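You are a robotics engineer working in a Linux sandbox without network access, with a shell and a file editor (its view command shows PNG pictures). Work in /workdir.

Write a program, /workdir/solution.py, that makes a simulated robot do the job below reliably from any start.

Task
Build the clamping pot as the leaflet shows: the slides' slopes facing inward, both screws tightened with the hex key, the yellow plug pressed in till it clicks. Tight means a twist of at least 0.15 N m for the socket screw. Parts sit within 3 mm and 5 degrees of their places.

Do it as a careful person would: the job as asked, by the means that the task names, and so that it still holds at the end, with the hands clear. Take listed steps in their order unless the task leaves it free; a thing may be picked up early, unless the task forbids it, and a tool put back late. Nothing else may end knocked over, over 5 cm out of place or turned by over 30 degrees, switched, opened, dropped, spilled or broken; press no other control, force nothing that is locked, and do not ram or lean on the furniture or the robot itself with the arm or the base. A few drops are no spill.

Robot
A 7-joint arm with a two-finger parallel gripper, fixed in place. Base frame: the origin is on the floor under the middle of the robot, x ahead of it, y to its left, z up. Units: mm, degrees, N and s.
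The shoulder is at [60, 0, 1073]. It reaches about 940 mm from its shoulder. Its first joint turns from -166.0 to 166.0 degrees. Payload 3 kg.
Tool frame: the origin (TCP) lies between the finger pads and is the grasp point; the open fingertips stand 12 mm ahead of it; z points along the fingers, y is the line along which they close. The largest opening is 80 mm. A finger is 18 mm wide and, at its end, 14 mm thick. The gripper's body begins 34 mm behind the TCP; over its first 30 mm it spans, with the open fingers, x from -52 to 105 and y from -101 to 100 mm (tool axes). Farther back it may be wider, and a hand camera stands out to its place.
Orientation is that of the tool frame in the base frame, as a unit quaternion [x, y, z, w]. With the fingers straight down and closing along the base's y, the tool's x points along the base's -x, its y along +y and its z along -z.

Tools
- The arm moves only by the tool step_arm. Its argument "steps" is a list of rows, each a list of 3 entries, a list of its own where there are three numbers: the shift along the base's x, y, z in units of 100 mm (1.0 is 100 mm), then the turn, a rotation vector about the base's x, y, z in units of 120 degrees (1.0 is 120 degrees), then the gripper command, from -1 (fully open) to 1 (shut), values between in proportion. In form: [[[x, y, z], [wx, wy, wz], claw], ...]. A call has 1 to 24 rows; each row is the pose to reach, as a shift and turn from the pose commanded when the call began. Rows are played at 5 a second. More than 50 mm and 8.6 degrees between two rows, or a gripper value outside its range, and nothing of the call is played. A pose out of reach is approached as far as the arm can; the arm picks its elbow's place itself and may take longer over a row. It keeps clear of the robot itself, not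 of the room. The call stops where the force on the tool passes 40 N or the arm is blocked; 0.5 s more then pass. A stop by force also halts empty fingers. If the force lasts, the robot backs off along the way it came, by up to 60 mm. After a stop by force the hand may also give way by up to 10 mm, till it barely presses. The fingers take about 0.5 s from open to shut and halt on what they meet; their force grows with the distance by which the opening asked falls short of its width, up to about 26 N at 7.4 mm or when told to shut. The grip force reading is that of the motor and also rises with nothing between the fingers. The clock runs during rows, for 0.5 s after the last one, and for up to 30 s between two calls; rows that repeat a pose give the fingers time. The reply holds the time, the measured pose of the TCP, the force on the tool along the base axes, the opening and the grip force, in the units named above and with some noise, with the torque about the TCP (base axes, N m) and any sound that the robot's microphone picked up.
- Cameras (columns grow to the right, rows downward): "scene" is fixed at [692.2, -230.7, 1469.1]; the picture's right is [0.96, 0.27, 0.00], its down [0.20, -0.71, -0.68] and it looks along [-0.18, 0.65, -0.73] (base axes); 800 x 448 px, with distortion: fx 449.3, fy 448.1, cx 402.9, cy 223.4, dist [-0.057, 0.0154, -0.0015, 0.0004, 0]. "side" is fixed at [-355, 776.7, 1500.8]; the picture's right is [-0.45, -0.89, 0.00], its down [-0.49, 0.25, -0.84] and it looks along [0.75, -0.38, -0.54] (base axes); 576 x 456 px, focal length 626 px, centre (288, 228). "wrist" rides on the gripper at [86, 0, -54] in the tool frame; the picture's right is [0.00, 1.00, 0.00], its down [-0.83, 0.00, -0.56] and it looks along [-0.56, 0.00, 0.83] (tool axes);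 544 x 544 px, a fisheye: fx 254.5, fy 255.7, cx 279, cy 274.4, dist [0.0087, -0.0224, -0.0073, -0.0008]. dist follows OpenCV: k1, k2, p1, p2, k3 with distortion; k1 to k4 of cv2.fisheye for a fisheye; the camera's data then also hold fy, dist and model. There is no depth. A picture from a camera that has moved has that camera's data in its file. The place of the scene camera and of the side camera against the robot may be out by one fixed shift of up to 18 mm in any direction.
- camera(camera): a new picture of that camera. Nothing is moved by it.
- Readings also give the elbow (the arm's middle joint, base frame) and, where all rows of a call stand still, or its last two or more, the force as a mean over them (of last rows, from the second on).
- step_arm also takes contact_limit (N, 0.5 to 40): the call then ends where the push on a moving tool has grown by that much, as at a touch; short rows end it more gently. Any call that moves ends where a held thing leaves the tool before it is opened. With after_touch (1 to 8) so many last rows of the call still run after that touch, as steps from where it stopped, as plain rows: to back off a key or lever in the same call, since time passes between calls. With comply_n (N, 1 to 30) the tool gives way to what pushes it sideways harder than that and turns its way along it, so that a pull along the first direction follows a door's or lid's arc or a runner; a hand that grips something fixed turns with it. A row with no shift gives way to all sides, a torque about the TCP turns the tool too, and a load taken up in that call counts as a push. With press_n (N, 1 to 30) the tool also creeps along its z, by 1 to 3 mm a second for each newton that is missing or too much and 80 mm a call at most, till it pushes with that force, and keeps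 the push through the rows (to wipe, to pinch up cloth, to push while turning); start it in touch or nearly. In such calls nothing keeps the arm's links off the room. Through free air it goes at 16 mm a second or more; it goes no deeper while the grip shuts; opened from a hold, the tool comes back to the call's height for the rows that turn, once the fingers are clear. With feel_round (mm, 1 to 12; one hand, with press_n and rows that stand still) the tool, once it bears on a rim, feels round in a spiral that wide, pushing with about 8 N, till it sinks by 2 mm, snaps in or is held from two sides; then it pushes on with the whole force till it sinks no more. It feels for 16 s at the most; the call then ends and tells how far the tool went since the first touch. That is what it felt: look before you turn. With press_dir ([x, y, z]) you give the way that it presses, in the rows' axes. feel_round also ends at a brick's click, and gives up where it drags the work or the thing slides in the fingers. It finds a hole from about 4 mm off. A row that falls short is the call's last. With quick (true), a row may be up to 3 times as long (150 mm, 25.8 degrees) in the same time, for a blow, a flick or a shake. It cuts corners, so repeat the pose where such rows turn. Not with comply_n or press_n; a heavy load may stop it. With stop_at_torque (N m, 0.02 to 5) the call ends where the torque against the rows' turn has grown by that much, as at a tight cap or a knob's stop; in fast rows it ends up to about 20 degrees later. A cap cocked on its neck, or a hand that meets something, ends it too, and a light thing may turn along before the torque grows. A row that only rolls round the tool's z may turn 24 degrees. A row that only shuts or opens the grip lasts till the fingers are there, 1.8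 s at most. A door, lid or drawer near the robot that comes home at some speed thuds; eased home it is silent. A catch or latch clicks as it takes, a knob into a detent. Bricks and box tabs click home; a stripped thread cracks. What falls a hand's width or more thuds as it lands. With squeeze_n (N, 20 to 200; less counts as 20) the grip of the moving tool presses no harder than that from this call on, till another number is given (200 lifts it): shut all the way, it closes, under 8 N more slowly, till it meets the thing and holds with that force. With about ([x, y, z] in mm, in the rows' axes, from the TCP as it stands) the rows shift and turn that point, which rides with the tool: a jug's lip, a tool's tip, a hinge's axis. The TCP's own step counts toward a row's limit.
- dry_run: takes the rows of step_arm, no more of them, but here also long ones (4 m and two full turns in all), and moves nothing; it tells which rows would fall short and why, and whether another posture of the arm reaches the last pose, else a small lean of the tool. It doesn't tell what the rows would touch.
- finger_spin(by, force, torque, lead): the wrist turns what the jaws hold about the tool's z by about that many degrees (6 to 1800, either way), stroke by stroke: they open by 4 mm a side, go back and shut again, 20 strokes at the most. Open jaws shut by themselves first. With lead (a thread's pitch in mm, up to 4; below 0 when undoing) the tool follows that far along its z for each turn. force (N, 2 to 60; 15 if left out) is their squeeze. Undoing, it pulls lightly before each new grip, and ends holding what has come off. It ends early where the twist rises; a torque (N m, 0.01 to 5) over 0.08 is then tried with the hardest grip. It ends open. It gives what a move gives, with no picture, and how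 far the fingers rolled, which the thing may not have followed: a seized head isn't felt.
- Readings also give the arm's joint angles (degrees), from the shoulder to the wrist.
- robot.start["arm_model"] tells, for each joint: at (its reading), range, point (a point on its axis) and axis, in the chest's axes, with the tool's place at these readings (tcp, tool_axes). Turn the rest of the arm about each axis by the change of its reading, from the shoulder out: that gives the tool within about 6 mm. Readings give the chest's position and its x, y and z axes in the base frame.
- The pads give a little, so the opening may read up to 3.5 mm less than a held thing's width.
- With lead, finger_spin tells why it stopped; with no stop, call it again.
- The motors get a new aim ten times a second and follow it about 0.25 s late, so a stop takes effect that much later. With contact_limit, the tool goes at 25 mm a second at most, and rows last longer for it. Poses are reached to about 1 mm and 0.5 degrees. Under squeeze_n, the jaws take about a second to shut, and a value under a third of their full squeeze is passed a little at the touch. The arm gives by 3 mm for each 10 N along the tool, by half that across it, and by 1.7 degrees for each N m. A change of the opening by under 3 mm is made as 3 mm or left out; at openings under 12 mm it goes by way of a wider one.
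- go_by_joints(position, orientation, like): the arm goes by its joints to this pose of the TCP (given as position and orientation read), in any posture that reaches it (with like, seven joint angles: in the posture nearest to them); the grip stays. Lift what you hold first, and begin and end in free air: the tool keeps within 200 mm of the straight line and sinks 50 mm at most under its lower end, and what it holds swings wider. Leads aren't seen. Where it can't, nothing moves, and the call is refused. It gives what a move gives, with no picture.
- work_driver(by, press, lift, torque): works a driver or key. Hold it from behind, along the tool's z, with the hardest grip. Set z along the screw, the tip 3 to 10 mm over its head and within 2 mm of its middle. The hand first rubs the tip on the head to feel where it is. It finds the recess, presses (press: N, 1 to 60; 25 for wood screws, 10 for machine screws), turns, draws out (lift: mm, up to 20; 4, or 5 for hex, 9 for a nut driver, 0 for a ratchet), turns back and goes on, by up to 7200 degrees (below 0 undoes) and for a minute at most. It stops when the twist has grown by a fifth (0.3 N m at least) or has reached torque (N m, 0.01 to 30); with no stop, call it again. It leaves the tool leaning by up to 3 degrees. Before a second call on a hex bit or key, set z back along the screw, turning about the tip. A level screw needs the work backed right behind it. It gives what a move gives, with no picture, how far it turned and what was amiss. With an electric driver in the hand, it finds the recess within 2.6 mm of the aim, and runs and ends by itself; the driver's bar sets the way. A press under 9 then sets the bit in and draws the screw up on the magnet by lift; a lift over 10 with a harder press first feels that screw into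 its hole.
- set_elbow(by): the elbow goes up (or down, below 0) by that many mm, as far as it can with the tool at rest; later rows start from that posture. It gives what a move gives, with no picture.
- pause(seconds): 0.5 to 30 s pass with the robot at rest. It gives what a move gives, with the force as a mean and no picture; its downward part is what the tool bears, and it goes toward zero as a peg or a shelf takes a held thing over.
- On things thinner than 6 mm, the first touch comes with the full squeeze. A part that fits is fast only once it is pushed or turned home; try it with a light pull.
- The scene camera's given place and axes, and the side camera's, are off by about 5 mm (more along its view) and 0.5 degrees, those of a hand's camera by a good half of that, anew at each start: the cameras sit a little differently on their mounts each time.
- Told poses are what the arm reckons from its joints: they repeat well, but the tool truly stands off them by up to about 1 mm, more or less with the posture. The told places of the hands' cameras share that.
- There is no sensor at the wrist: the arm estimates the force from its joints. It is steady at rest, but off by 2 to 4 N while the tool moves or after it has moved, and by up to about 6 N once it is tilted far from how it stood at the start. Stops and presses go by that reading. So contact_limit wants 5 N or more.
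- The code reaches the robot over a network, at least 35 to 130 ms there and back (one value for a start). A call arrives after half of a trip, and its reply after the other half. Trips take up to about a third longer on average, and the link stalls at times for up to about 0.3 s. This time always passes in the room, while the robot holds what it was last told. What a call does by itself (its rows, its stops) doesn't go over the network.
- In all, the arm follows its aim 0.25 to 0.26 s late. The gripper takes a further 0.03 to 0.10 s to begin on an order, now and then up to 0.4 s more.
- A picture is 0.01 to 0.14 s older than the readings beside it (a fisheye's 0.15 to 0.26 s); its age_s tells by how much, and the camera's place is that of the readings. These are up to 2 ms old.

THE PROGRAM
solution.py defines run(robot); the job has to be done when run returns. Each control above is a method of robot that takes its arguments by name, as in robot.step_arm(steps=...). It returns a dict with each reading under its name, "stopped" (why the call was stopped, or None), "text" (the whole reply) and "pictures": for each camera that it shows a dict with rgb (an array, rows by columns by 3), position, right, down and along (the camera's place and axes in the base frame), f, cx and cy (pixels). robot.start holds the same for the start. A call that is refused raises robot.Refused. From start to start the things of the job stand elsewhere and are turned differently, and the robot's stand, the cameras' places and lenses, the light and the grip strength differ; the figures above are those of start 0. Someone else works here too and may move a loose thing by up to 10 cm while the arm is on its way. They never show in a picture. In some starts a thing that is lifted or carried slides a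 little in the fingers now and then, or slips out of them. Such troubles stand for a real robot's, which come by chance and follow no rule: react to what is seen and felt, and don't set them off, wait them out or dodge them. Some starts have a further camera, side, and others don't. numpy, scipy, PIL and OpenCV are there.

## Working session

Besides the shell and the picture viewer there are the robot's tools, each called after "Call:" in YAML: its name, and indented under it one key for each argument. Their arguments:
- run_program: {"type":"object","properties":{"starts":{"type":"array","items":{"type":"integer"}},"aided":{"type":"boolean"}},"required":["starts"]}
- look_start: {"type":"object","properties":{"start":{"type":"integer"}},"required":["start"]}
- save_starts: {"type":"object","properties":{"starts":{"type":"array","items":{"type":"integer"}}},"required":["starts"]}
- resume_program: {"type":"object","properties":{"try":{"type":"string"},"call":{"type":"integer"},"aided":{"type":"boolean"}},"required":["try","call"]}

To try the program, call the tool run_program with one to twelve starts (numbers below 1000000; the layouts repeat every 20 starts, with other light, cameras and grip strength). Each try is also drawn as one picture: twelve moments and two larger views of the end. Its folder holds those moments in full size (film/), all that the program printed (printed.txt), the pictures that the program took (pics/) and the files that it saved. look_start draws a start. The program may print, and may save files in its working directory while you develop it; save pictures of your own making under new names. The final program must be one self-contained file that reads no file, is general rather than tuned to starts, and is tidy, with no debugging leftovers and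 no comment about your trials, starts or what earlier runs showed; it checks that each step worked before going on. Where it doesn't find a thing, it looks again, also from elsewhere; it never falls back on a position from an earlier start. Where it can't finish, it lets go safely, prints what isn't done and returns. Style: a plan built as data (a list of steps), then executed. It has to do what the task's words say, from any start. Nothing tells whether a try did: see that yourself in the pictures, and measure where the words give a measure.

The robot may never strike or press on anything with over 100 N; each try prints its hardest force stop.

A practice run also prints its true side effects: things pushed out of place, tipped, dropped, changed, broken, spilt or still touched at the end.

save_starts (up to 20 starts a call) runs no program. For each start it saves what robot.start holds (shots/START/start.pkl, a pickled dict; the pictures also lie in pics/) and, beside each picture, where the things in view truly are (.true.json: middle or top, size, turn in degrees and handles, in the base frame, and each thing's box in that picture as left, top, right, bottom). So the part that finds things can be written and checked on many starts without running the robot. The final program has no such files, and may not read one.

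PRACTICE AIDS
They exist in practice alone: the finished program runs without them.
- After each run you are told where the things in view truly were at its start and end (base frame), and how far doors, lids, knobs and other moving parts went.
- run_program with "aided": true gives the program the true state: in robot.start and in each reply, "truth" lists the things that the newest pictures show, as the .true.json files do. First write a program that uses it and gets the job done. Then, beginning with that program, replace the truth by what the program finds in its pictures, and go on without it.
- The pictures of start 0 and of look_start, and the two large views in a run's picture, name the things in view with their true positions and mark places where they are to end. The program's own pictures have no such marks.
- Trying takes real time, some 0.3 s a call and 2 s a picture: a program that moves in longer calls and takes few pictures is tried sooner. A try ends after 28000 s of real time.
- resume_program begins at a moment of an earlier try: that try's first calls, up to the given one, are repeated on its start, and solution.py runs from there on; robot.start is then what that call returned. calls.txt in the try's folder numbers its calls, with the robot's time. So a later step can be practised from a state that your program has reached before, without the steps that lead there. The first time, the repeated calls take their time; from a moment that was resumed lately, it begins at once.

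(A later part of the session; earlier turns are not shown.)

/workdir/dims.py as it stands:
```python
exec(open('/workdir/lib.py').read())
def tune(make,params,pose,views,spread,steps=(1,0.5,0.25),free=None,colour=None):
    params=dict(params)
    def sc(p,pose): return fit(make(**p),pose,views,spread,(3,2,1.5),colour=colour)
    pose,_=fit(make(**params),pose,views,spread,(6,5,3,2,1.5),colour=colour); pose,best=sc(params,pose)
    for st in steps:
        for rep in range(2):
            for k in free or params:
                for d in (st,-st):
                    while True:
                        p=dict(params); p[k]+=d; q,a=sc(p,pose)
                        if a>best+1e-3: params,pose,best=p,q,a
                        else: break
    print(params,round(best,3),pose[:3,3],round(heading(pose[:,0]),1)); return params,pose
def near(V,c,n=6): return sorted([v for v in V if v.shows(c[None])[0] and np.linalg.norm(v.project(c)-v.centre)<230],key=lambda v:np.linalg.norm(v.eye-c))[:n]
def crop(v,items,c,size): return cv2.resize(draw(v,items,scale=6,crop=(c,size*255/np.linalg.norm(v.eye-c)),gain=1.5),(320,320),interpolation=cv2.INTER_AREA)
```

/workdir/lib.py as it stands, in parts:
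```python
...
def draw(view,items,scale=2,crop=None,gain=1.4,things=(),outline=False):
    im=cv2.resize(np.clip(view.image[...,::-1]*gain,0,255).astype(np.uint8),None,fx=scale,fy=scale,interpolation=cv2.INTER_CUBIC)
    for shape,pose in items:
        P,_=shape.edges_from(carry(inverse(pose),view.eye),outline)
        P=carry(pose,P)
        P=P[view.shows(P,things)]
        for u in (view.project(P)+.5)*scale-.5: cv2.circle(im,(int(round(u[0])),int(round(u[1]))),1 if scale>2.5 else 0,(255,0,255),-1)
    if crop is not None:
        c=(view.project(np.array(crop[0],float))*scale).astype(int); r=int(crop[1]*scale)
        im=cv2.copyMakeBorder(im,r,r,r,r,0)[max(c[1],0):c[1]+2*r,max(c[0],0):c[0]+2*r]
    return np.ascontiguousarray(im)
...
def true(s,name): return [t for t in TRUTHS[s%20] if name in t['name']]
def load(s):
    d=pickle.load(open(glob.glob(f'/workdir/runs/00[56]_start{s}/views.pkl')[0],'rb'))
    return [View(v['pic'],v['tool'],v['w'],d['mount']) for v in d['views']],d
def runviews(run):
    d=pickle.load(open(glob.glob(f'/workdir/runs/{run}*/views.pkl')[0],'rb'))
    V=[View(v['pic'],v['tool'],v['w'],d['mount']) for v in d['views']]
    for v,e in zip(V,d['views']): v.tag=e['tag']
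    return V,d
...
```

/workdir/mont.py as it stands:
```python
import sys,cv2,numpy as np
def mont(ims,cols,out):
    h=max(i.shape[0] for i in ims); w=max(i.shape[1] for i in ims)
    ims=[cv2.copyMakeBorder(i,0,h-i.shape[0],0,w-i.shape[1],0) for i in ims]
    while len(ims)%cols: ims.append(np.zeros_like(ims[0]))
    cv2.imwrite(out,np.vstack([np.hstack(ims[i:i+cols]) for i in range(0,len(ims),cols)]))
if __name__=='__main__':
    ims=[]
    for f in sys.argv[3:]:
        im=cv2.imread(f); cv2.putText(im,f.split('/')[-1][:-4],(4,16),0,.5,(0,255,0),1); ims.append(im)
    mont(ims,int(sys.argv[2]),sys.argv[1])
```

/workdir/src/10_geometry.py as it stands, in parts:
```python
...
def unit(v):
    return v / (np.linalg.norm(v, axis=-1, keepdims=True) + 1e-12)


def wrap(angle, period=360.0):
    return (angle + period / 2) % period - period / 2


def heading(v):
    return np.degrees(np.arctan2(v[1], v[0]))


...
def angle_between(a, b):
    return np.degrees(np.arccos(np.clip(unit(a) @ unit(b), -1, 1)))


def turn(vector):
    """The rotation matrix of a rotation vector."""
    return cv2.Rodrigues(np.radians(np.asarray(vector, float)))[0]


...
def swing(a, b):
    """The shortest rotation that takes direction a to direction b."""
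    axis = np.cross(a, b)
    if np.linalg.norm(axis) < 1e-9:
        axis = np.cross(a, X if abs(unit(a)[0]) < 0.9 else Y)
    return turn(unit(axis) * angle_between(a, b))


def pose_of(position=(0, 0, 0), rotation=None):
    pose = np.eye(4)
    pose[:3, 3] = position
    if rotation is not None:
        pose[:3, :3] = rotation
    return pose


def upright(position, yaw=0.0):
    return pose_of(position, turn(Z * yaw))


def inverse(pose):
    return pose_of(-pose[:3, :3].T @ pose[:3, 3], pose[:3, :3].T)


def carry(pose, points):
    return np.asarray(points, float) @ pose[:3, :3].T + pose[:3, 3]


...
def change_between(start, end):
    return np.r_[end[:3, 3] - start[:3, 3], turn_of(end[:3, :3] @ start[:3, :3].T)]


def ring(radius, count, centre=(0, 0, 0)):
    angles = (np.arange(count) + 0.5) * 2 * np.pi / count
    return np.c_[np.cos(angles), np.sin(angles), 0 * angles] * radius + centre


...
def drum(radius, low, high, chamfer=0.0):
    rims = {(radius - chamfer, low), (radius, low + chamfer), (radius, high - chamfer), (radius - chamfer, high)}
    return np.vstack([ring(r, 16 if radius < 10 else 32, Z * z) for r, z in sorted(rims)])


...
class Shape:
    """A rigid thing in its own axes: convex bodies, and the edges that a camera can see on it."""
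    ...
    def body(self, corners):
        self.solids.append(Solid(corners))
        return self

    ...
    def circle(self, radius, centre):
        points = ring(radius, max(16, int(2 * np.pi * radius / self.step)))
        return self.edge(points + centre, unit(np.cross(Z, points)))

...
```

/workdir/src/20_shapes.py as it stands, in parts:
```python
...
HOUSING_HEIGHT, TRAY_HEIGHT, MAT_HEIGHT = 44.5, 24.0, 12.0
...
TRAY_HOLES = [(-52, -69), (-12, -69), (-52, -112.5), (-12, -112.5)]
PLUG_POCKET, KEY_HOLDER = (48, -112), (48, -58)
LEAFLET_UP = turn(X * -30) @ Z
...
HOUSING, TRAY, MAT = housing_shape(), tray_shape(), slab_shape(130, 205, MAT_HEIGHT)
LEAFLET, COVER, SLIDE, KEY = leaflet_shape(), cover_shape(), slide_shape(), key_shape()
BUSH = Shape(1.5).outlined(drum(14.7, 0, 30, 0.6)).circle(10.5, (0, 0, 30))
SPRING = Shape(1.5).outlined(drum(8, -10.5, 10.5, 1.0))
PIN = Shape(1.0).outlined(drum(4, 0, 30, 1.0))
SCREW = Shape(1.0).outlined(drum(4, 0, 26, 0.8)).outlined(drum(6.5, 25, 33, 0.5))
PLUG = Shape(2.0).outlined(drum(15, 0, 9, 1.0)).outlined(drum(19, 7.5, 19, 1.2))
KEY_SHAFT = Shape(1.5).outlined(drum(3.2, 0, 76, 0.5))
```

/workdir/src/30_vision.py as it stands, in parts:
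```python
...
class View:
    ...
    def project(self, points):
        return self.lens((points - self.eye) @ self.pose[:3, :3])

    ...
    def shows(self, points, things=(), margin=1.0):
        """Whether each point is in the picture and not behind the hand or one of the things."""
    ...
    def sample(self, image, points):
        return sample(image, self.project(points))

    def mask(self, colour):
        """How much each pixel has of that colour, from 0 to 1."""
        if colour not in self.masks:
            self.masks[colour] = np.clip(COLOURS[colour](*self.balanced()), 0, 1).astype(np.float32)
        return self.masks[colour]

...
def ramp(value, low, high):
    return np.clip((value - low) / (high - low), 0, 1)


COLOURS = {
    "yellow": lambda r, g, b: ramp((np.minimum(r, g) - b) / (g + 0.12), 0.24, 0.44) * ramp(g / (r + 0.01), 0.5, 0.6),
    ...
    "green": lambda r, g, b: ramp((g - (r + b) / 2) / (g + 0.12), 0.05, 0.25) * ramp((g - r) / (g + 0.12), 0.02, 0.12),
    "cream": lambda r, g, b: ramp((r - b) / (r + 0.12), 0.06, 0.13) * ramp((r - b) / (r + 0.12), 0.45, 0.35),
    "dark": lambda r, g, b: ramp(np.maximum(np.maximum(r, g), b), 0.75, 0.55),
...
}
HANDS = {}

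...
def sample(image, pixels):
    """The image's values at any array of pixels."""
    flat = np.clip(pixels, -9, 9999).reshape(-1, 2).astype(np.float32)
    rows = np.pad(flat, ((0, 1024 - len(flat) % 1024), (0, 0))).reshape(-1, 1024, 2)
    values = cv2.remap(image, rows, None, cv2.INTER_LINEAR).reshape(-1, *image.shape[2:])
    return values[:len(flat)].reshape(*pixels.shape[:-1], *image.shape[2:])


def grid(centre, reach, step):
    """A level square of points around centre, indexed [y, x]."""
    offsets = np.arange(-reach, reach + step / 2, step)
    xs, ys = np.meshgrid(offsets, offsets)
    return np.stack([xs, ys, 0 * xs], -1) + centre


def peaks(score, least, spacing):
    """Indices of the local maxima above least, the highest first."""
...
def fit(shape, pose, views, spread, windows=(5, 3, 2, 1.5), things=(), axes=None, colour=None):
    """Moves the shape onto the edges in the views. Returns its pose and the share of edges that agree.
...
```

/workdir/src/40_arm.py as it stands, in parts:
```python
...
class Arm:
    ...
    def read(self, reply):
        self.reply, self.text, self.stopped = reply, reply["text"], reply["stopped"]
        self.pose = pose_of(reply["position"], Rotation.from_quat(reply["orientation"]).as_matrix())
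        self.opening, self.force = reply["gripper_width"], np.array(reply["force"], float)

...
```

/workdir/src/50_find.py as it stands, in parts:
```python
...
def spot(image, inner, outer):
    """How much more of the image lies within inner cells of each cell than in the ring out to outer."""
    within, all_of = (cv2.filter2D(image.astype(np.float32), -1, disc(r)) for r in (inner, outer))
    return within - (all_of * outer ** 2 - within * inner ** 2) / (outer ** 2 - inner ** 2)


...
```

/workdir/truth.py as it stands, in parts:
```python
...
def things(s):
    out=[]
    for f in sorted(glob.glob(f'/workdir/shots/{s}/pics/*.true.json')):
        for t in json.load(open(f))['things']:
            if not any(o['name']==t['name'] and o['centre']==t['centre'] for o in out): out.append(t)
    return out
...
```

View /tmp/a.png

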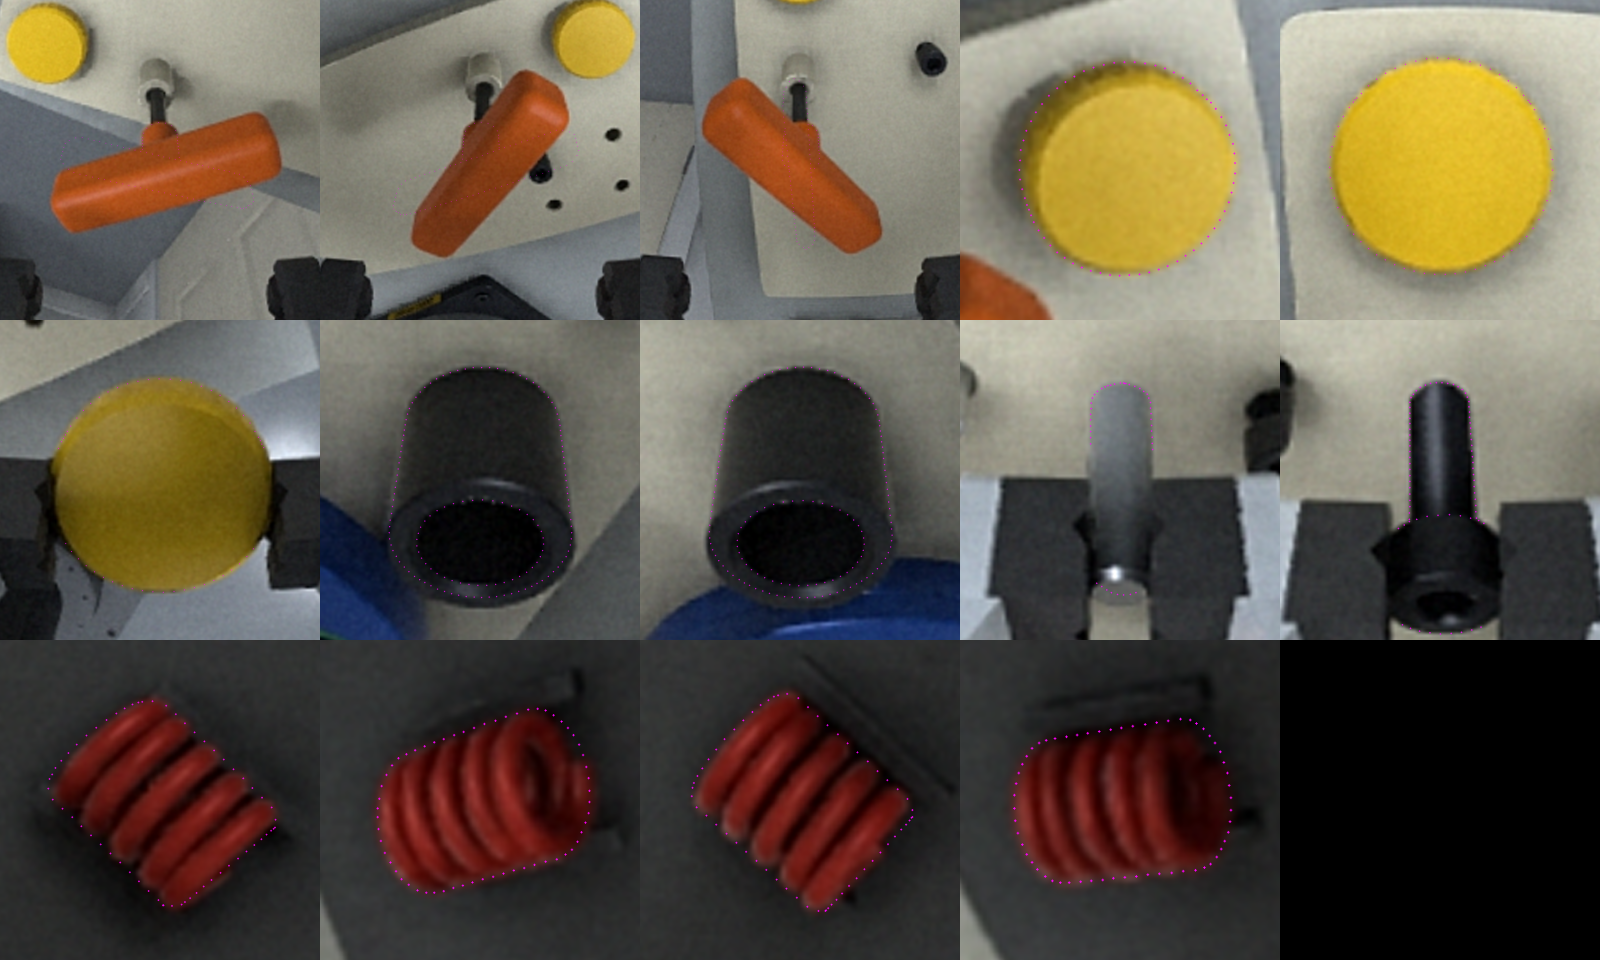

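```bash
cd /workdir && sed -i 's/def crop(v,items,c,size): .*/def crop(v,items,c,size,n=320):\n    r=size*255\/np.linalg.norm(v.eye-c); return cv2.resize(draw(v,items,scale=n\/2\/r,crop=(c,r),gain=1.5),(n,n))/' dims.py && sed -i 's/1 if scale>2.5 else 0/1 if scale>1.2 else 0/' lib.py && cat > t1.py <<'E'
exec(open('dims.py').read())
V,d=runviews('012'); t=true(14,'cover')[0]; T=upright(t['centre'],t['yaw'])@pose_of((0,-68,-16)); K=T@upright((48,-58,-18),90)
mont([crop(v,[(KEY,K)],carry(K,Z*90),55,400) for v in V[:4]],4,'/tmp/a.png')
E
python3 t1.py && echo ok
```

```text
ok
```

View /tmp/a.png

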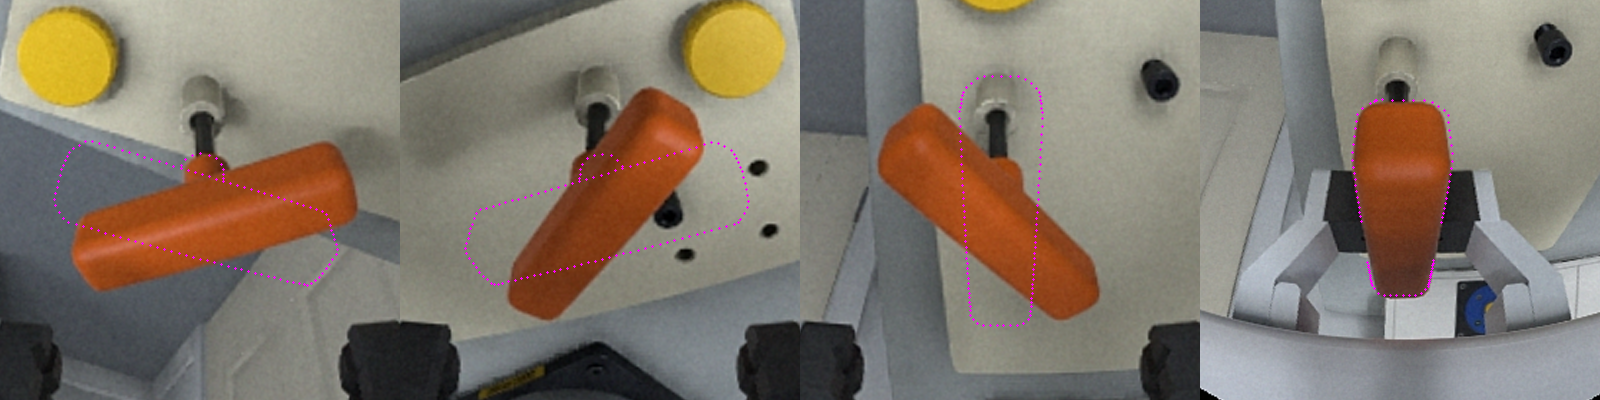

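```bash
cd /workdir && python3 - <<'E'
s=open('src/20_shapes.py').read()
s=s.replace("drum(14.7, 0, 30, 0.6)).circle(10.5,","drum(14.7, 0, 30, 1.0)).circle(10.2,").replace("drum(8, -10.5, 10.5, 1.0)","drum(8, -10.2, 10.2, 1.0)").replace("drum(4, 0, 30, 1.0)","drum(4, 0, 30, 1.4)").replace("drum(19, 7.5, 19, 1.2)","drum(19.3, 8.5, 19, 1.2)").replace("drum(4, 0, 26, 0.8)","drum(4, 0, 26, 1.0)")
s+='''

@dataclass(eq=False)
class Kind:
    name: str
    shape: Shape
    colour: str = None
    count: int = 1
    rests: list = ()        # the ways it can lie: which of its directions points down, and after what turn it looks the same
    nests: list = ()        # its poses in the tray's holes
    crisp: bool = True      # whether it has sharp edges to fit, or only a coloured outline

    def __post_init__(self):
        corners = self.shape.corners
        self.middle = (corners.min(0) + corners.max(0)) / 2
        self.radius = np.linalg.norm(corners - self.middle, axis=1).max()

    def resting(self, down, place=(0, 0, 0), yaw=0.0):
        """Its pose when it lies with that direction down and its middle over the place."""
        rotation = turn(Z * yaw) @ swing(np.array(down, float), -Z)
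        lowest = (self.shape.corners @ rotation[2]).min()
        return pose_of(place - (rotation @ self.middle) * (1, 1, 0) - Z * lowest, rotation)


@dataclass(eq=False)
class Thing:
    kind: Kind
    pose: np.ndarray

    @property
    def shape(self):
        return self.kind.shape

    @property
    def middle(self):
        return carry(self.pose, self.kind.middle)


STANDING = ((0, 0, -1), 0)
KINDS = {kind.name: kind for kind in (
    Kind("housing", HOUSING), Kind("tray", TRAY), Kind("mat", MAT), Kind("leaflet", LEAFLET),
    Kind("cover", COVER, "blue", 1, [((0, 0, -1), 180)]),
    Kind("key", KEY, "orange", 1, [], [upright((*KEY_HOLDER, -18), yaw) for yaw in range(0, 180, 15)], crisp=False),
    Kind("plug", PLUG, "yellow", 1, [STANDING], [upright((*PLUG_POCKET, -7))], crisp=False),
    Kind("bush", BUSH, "black", 1, [STANDING, (X, 180)]),
    Kind("slide", SLIDE, "yellow", 4, [(down, 360) for down in (-Z, Y, -Y, X, Z, Z - X)]),
    Kind("spring", SPRING, "red", 4, [(X, 180), STANDING], crisp=False),
    Kind("screw", SCREW, "black", 2, [((1, 0, -0.14), 360), (Z, 0)], [upright((*hole, -18)) for hole in TRAY_HOLES[:2]]),
    Kind("pin", PIN, None, 2, [STANDING, (X, 180)], [upright((*hole, -18)) for hole in TRAY_HOLES[2:]]),
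)}
'''
open('src/20_shapes.py','w').write(s)
s=open('src/30_vision.py').read()
a=s.index('    "cream":'); b=s.index("HANDS = {}")
s=s[:a]+'''    "cream": lambda r, g, b: ramp((r - b) / (r + 0.12), 0.05, 0.11) * ramp((r - b) / (r + 0.12), 0.45, 0.35),
    "dark": lambda r, g, b: ramp(np.maximum(np.maximum(r, g), b), 0.75, 0.55),
    "black": lambda r, g, b: ramp(against_ground(np.maximum(np.maximum(r, g), b)), 0.62, 0.38),
}
'''+s[b:]
s=s.replace('''COLOURS = {''','''def against_ground(light):
    """The brightness as a share of what it would be without small dark things."""
    return (light + 0.03) / (cv2.morphologyEx(light, cv2.MORPH_CLOSE, np.ones((71, 71))) + 0.03)


COLOURS = {''')
open('src/30_vision.py','w').write(s)
E
cat >> src/50_find.py <<'E'


def votes(views, points, measure, things=()):
    """The mean of what measure(view) gives at each point of a grid, over the views that show that point."""
    total, count = np.zeros((2, *points.shape[:2]), np.float32)
    for view in views:
        coarse = points[1::3, 1::3]
        shown = view.shows(coarse.reshape(-1, 3), things, -1).reshape(coarse.shape[:2])
        if shown.any():
            shown = cv2.resize(shown.astype(np.float32), points.shape[1::-1])
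            weight = shown / (((points - view.eye) ** 2).sum(-1) + 150 ** 2) * 300 ** 2
            total += weight * measure(view)
            count += weight
    return total / (count + 0.3)


def find_slab(kind, colour, views, housing, known):
    """The pose of the tray or the mat, by the colour just inside its rim against that just outside."""
    half, height = kind.shape.solids[0].corners[:, :2].max(0), -kind.shape.corners[:, 2].min()
    points = grid(housing[:3, 3] + Z * (height - HOUSING_HEIGHT), 520, 4)
    seen = votes(views, points, lambda view: view.sample(view.mask(colour), points), known)
    seen *= heights(known, points * (1, 1, 0)) == 0
    guesses = []
    for yaw in range(0, 180, 5):
        outside = (abs(grid(np.zeros(3), 180, 4) @ turn(Z * yaw))[..., :2] - half).max(-1)
        inner, outer = (outside > -16) & (outside <= 0), (outside > 4) & (outside < 20)
        score = cv2.filter2D(seen, -1, (inner / inner.sum() - outer / outer.sum()).astype(np.float32))
        guesses.append((score.max(), upright(points.reshape(-1, 3)[score.argmax()], yaw)))
    score, pose = max(guesses, key=lambda guess: guess[0])
    fits = [fit(kind.shape, pose @ upright((0, 0, 0), flip), views, [6, 6, 1, 0.1, 0.1, 3], (7, 5, 3, 2), known)
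            for flip in (0, 180)]
    pose, agree = max(fits, key=lambda found: found[1])
    return Thing(kind, pose) if score > 0.3 and agree > 0.3 else None


def find_leaflet(views, housing):
    """The leaflet's pose, from the two blue pictures in its lowest row."""
    points = grid(housing[:3, 3] + Z * (LEAFLET_PICTURES[0][2] - HOUSING_HEIGHT), 440, 3)
    blue = votes(views, points, lambda view: view.sample(view.mask("blue"), points))
    score = spot(blue, 8, 16)
    found = []
    for first, second in itertools.permutations([points[index] for index in peaks(score, 0.15, 20)[:5]], 2):
        span = np.subtract(*LEAFLET_PICTURES[::-1])
        pose = upright(first, heading(second - first) - heading(span)) @ pose_of(-np.array(LEAFLET_PICTURES[0]))
        if abs(np.linalg.norm(second - first) - np.linalg.norm(span)) < 20 and carry(inverse(pose), housing[:3, 3])[1] < 0:
            found.append(fit(LEAFLET, pose, views, [8, 8, 0.5, 0.1, 0.1, 3], (10, 7, 4, 2)))
    pose, agree = max(found, key=lambda pair: pair[1], default=(None, 0))
    return Thing(KINDS["leaflet"], pose) if agree > 0.25 else None


def heights(things, points):
    """The height of the highest of the things over each point of a level grid at height 0; 0 where there is none."""
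    tops = np.zeros(points.shape[:2])
    for thing in things:
        for solid in thing.shape.solids:
            corners = carry(thing.pose, solid.corners)
            columns, rows = (slice(*np.searchsorted(line, (ends.min(), ends.max())))
                             for line, ends in ((points[0, :, 0], corners[:, 0]), (points[:, 0, 1], corners[:, 1])))
            if tops[rows, columns].size:
                tops[rows, columns] = np.maximum(tops[rows, columns], solid.tops(thing.pose, points[rows, columns]))
    return tops
E
cat > t1.py <<'E'
exec(open('dims.py').read())
V,d=load(0); P=upright((694.32,513.39,740),-46.2)@pose_of((0,-4,0))
xs,us=np.meshgrid(np.arange(-230,230,.5),np.arange(320,-20,-.5)); pts=carry(P,xs[...,None]*X+us[...,None]*LEAFLET_UP)
ims=[]
for i in (8,11):
    im=np.clip(V[i].sample(V[i].image,pts)[...,::-1]*1.4,0,255).astype(np.uint8); b=V[i].sample(V[i].mask('blue'),pts)
    n,l,st,c=cv2.connectedComponentsWithStats((b>.5).astype(np.uint8))
    for k in range(1,n):
        if st[k,4]>2000: print(i,-230+(st[k,0]+st[k,2]/2)/2,320-(st[k,1]+st[k,3]/2)/2,st[k,2:4]/2)
    ims.append(im)
mont(ims,2,'/tmp/a.png')
E
python3 t1.py
```

```text
8 -44.75 148.0 [40.5 33. ]
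8 -94.5 68.5 [60. 49.]
8 105.25 52.25 [60.5 58.5]
11 -44.5 148.25 [41.  33.5]
11 139.25 125.0 [41.5 41. ]
11 180.0 125.0 [26. 41.]
11 -94.75 69.0 [61.5 49. ]
11 106.25 52.25 [58.5 58.5]
11 205.75 -12.25 [48.5 15.5]
```

```bash
cd /workdir && sed -i 's/^LEAFLET_UP = .*/&\nLEAFLET_PICTURES = [(-94.6, 34.5, 52), (105.7, 26, 52)]      # the middles of the two blue covers in its lowest row/' src/20_shapes.py && cat >> src/50_find.py <<'E'


# ---------------------------------------------------------------- finding the parts

def bar_at(view, points):
    """How much a standing pin, with its middle at each of the points, would explain in the view."""
    grey = np.log(view.smooth.mean(2) + 12)
    across = unit(np.cross(points - view.eye, Z))
    pixels = view.project(points)
    side, up = view.project(points + across) - pixels, view.project(points + Z) - pixels
    steps = []
    for height in (-9, -3, 3, 9):
        outer, left, right, other = (sample(grey, pixels + height * up + offset * side) for offset in (-5.7, -2.7, 2.7, 5.7))
        steps.append([left - outer, right - other, outer - other])
    left, right, ground = abs(np.mean(steps, axis=0))
    return np.clip((np.minimum(left, right) + 0.5 * np.minimum(np.maximum(left, right), 0.2) - 0.5 * ground) / 0.22, 0, 1)


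def likely_places(kind, views, centre, reach, supports):
    """Points on the bench or on a support over which a part of that kind may lie, the likeliest first."""
    step = 4 if kind.radius > 22 else 2 if kind.colour else 1.5
    points = grid(np.r_[centre[:2], 0], reach, step)
    points[..., 2] = heights(supports, points)
    middles = points + Z * carry(kind.resting(kind.rests[0][0]), kind.middle)[2]
    if kind.colour is None:
        score = cv2.blur(votes(views, middles, lambda view: bar_at(view, middles), supports), (2, 2))
    else:
        seen = votes(views, middles, lambda view: view.sample(view.mask(kind.colour), middles), supports)
        score = spot(seen, 0.55 * kind.radius / step, 1.25 * kind.radius / step)
    return [points[index] for index in peaks(score, 0.15, 0.8 * kind.radius / step)]


def fill(kind, poses, view):
    """For each pose, how much more of the kind's colour lies inside its outline than just outside."""
    size = int(1.6 * kind.radius * view.focal[0] / np.linalg.norm(poses[0][:3, 3] - view.eye)) + 5
    corner = view.project(carry(poses[0], kind.middle)) - size
    colour = sample(view.mask(kind.colour), corner + np.dstack(np.mgrid[:2 * size, :2 * size][::-1]))
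    scores = []
    for pose in poses:
        inside = np.zeros(colour.shape, np.uint8)
        for solid in kind.shape.solids:
            pixels = (view.project(carry(pose, solid.corners)) - corner) * 16
            cv2.fillConvexPoly(inside, cv2.convexHull(pixels.astype(np.int32)), 1, shift=4)
        outside = cv2.dilate(inside, np.ones((7, 7))) - inside
        scores.append(cv2.mean(colour, inside)[0] - cv2.mean(colour, outside)[0])
    return np.array(scores)


def best_views(views, point, things, count=4):
    """The nearest views that show the point, from different directions."""
    chosen = []
    for view in sorted(views, key=lambda view: np.linalg.norm(view.eye - point)):
        if len(chosen) < count and view.shows(point + ring(3, 4), things, -1).all() \
                and all(angle_between(view.eye - point, other.eye - point) > 10 for other in chosen):
            chosen.append(view)
    return chosen


def settle(kind, pose, views, things, tilt=0.7):
    """Fits a part that is near that pose. Returns its pose and a score from 0 to 1."""
    spread = [3, 3, 1.5 * tilt, tilt, tilt, 10]
    shift = pose_of(kind.middle)
    if kind.colour:
        pose, agree = fit(kind.shape, pose, views, spread, (7, 4, 2.5), things, colour=kind.colour)
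    if kind.crisp:
        pose, agree = fit(kind.shape, pose, views, spread, (2, 1.5) if kind.colour else (4, 2.5, 1.5), things)
    if kind.colour:
        agree *= np.sqrt(max(np.mean([fill(kind, [pose], view)[0] for view in views]), 0))
    return pose, agree


def identify(kind, poses, views, things):
    """Of these poses, the one that best explains the views, fitted; with its score."""
    views = best_views(views, carry(poses[0], kind.middle) + Z * 0.3 * kind.radius, things)
    if len(views) < 2:
        return None, 0
    if kind.colour:
        scores = np.mean([fill(kind, poses, view) for view in views], axis=0)
        if scores.max() < 0.25:
            return None, 0
        ranked, poses = [poses[i] for i in np.argsort(-scores)], []
        for pose in ranked:
            if len(poses) < (8 if kind.name == "slide" else 2) \
                    and all(np.linalg.norm(change_between(pose, other)[3:]) > 25 for other in poses):
                poses.append(pose)
    return max((settle(kind, pose, views, things) for pose in poses), key=lambda found: found[1])


def detect(kind, views, centre, reach, supports, others):
    """The parts of that kind within reach of the centre, with their scores, the best first."""
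    trays = [thing for thing in supports if thing.kind.name == "tray"]
    nests = [tray.pose @ nest for tray in trays for nest in kind.nests]
    guesses = [list(group) for _, group in itertools.groupby(nests, key=lambda pose: tuple(pose[:3, 3].round()))
               ] if nests else []
    guesses = [poses for poses in guesses if np.abs(poses[0][:2, 3] - centre[:2]).max() < reach]
    for place in likely_places(kind, views, centre, reach, supports)[:3 * kind.count + 3] if kind.rests else []:
        guesses.append([kind.resting(down, place, yaw) for down, period in kind.rests[:None if kind.colour else 1]
                        for yaw in range(0, period or 1, 15)])
    found = [identify(kind, poses, views, supports + others) for poses in guesses]
    return sorted([(score, Thing(kind, pose)) for pose, score in found if score > 0.2], key=lambda pair: -pair[0])
E
cat > det.py <<'E'
exec(open('/workdir/dims.py').read())
def kit(s):
    V,d=load(s); H=d['housing']; hs=Thing(KINDS['housing'],H)
    leaf=find_leaflet(V,H); known=[hs]+([leaf] if leaf else [])
    tray=find_slab(KINDS['tray'],'cream',V,H,known); mat=find_slab(KINDS['mat'],'dark',V,H,known)
    bench=Thing(Kind('bench',Shape().body(box((-2000,2000),(-2000,2000),(-30,0)))),pose_of(Z*(H[2,3]-HOUSING_HEIGHT)))
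    return V,H,hs,leaf,tray,mat,bench
E
cat > t1.py <<'E'
exec(open('det.py').read())
K={}
for s in range(20):
    if s==14: continue
    t0=time.time(); V,H,hs,leaf,tray,mat,bench=kit(s); c=true(s,'pot cover')[0]
    out=[s]
    if leaf: out+=['leaf',carry(inverse(leaf.pose),H[:3,3]).round(),round(heading(leaf.pose[:,0]))]
    if tray: out+=['cover in tray',carry(inverse(tray.pose),c['centre']).round(1),round(wrap(heading(tray.pose[:,0])-c['yaw']),1)]
    if mat: out+=['spr',carry(inverse(mat.pose),np.mean([t['centre'] for t in true(s,'spring')],0)).round(1)]
    print(*out,round(time.time()-t0,1)); K[s]=[x.pose if x else None for x in (leaf,tray,mat)]
pickle.dump(K,open('kits.pkl','wb'))
E
python3 t1.py
```

```text
0 leaf [  -4. -103.   41.] -46 cover in tray [-0.9 68.4 16.6] -0.2 spr [27.6  0.   7.9] 1.2
1 leaf [  38. -139.   44.] -42 cover in tray [ 0.2 67.7 17.2] -0.1 spr [-28.2  -0.4   8.9] 1.4
2 leaf [ -21. -175.   44.] -41 cover in tray [-0.9 67.7 16.6] -0.4 spr [-27.7   0.4   8.5] 1.3
3 leaf [   4. -146.   45.] -45 cover in tray [-0.  68.7 17.6] -0.2 spr [-28.2   0.7   9.1] 1.3
4 leaf [  -9. -197.   44.] -37 cover in tray [ 0.3 67.4 15.9] 0.1 spr [-22.7  -0.7   8. ] 1.2
5 leaf [  24. -113.   40.] -44 cover in tray [ 0.5 67.6 16.7] -0.0 spr [23.3 -0.   9. ] 1.3
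6 leaf [ -49. -165.   41.] -45 cover in tray [ 0.5 68.6 16.8] 0.0 spr [27.9  0.5  8.7] 1.3
7 leaf [ -40. -166.   41.] -44 cover in tray [-0.9 68.  16.1] -0.1 spr [26.9 -0.6  7.8] 1.3
8 leaf [ -90. -165.   41.] -44 cover in tray [ 0.4 67.7 16.3] 0.1 spr [-28.4  -0.5   8.6] 1.3
9 leaf [  -7. -193.   44.] -42 cover in tray [-0.6 68.  16.8] -0.0 spr [25.1 -0.6  8. ] 1.2
10 leaf [  10. -156.   44.] -41 cover in tray [ 1.1 67.  16.1] 0.2 spr [28.4  0.5  8.4] 1.3
11 leaf [  -5. -170.   44.] -41 cover in tray [-0.9 67.7 16.1] -0.0 spr [-28.1   0.4   7.9] 1.2
12 leaf [  -8. -179.   45.] -40 cover in tray [-0.4 67.8 16.1] -0.1 spr [-27.9  -0.1   7.8] 1.1
13 leaf [ -14. -187.   42.] -45 cover in tray [-0.5 67.9 16.1] -0.1 spr [27.5  0.7  8.2] 1.2
15 leaf [ -11. -178.   43.] -42 cover in tray [-0.1 66.4 14.7] 0.3 spr [27.6  0.5  7.9] 1.2
16 leaf [   8. -135.   45.] -42 cover in tray [ 1.  67.8 16.6] 0.0 spr [-27.5  -0.3   8.1] 1.2
17 leaf [ -19. -170.   44.] -44 cover in tray [-0.1 67.1 15.7] 0.2 spr [-26.    0.    8.5] 1.2
18 leaf [  -3. -129.   41.] -47 cover in tray [ 0.2 67.8 16. ] -0.0 spr [-28.8  -0.4   7.9] 1.2
19 leaf [ -16. -180.   44.] -40 cover in tray [-1.1 67.8 17. ] 0.0 spr [-27.1   0.6   8.7] 1.2
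```

```bash
cd /workdir && ls && wc -l src/*.py *.py
```

```text
__pycache__
cam.py
det.py
dev.py
dims.py
exp.py
fit0.py
kits.pkl
lib.py
m2.py
m6.pkl
mont.py
pics
runs
shots
show.py
solution.py
src
start0
state14.pkl
t1.py
truth.py
truths.json
  212 src/10_geometry.py
  149 src/20_shapes.py
  240 src/30_vision.py
   97 src/40_arm.py
  215 src/50_find.py
   31 cam.py
    7 det.py
   32 dev.py
   17 dims.py
   43 exp.py
   54 fit0.py
   27 lib.py
   12 m2.py
   11 mont.py
    5 show.py
   22 solution.py
   11 t1.py
   16 truth.py
 1201 total
```

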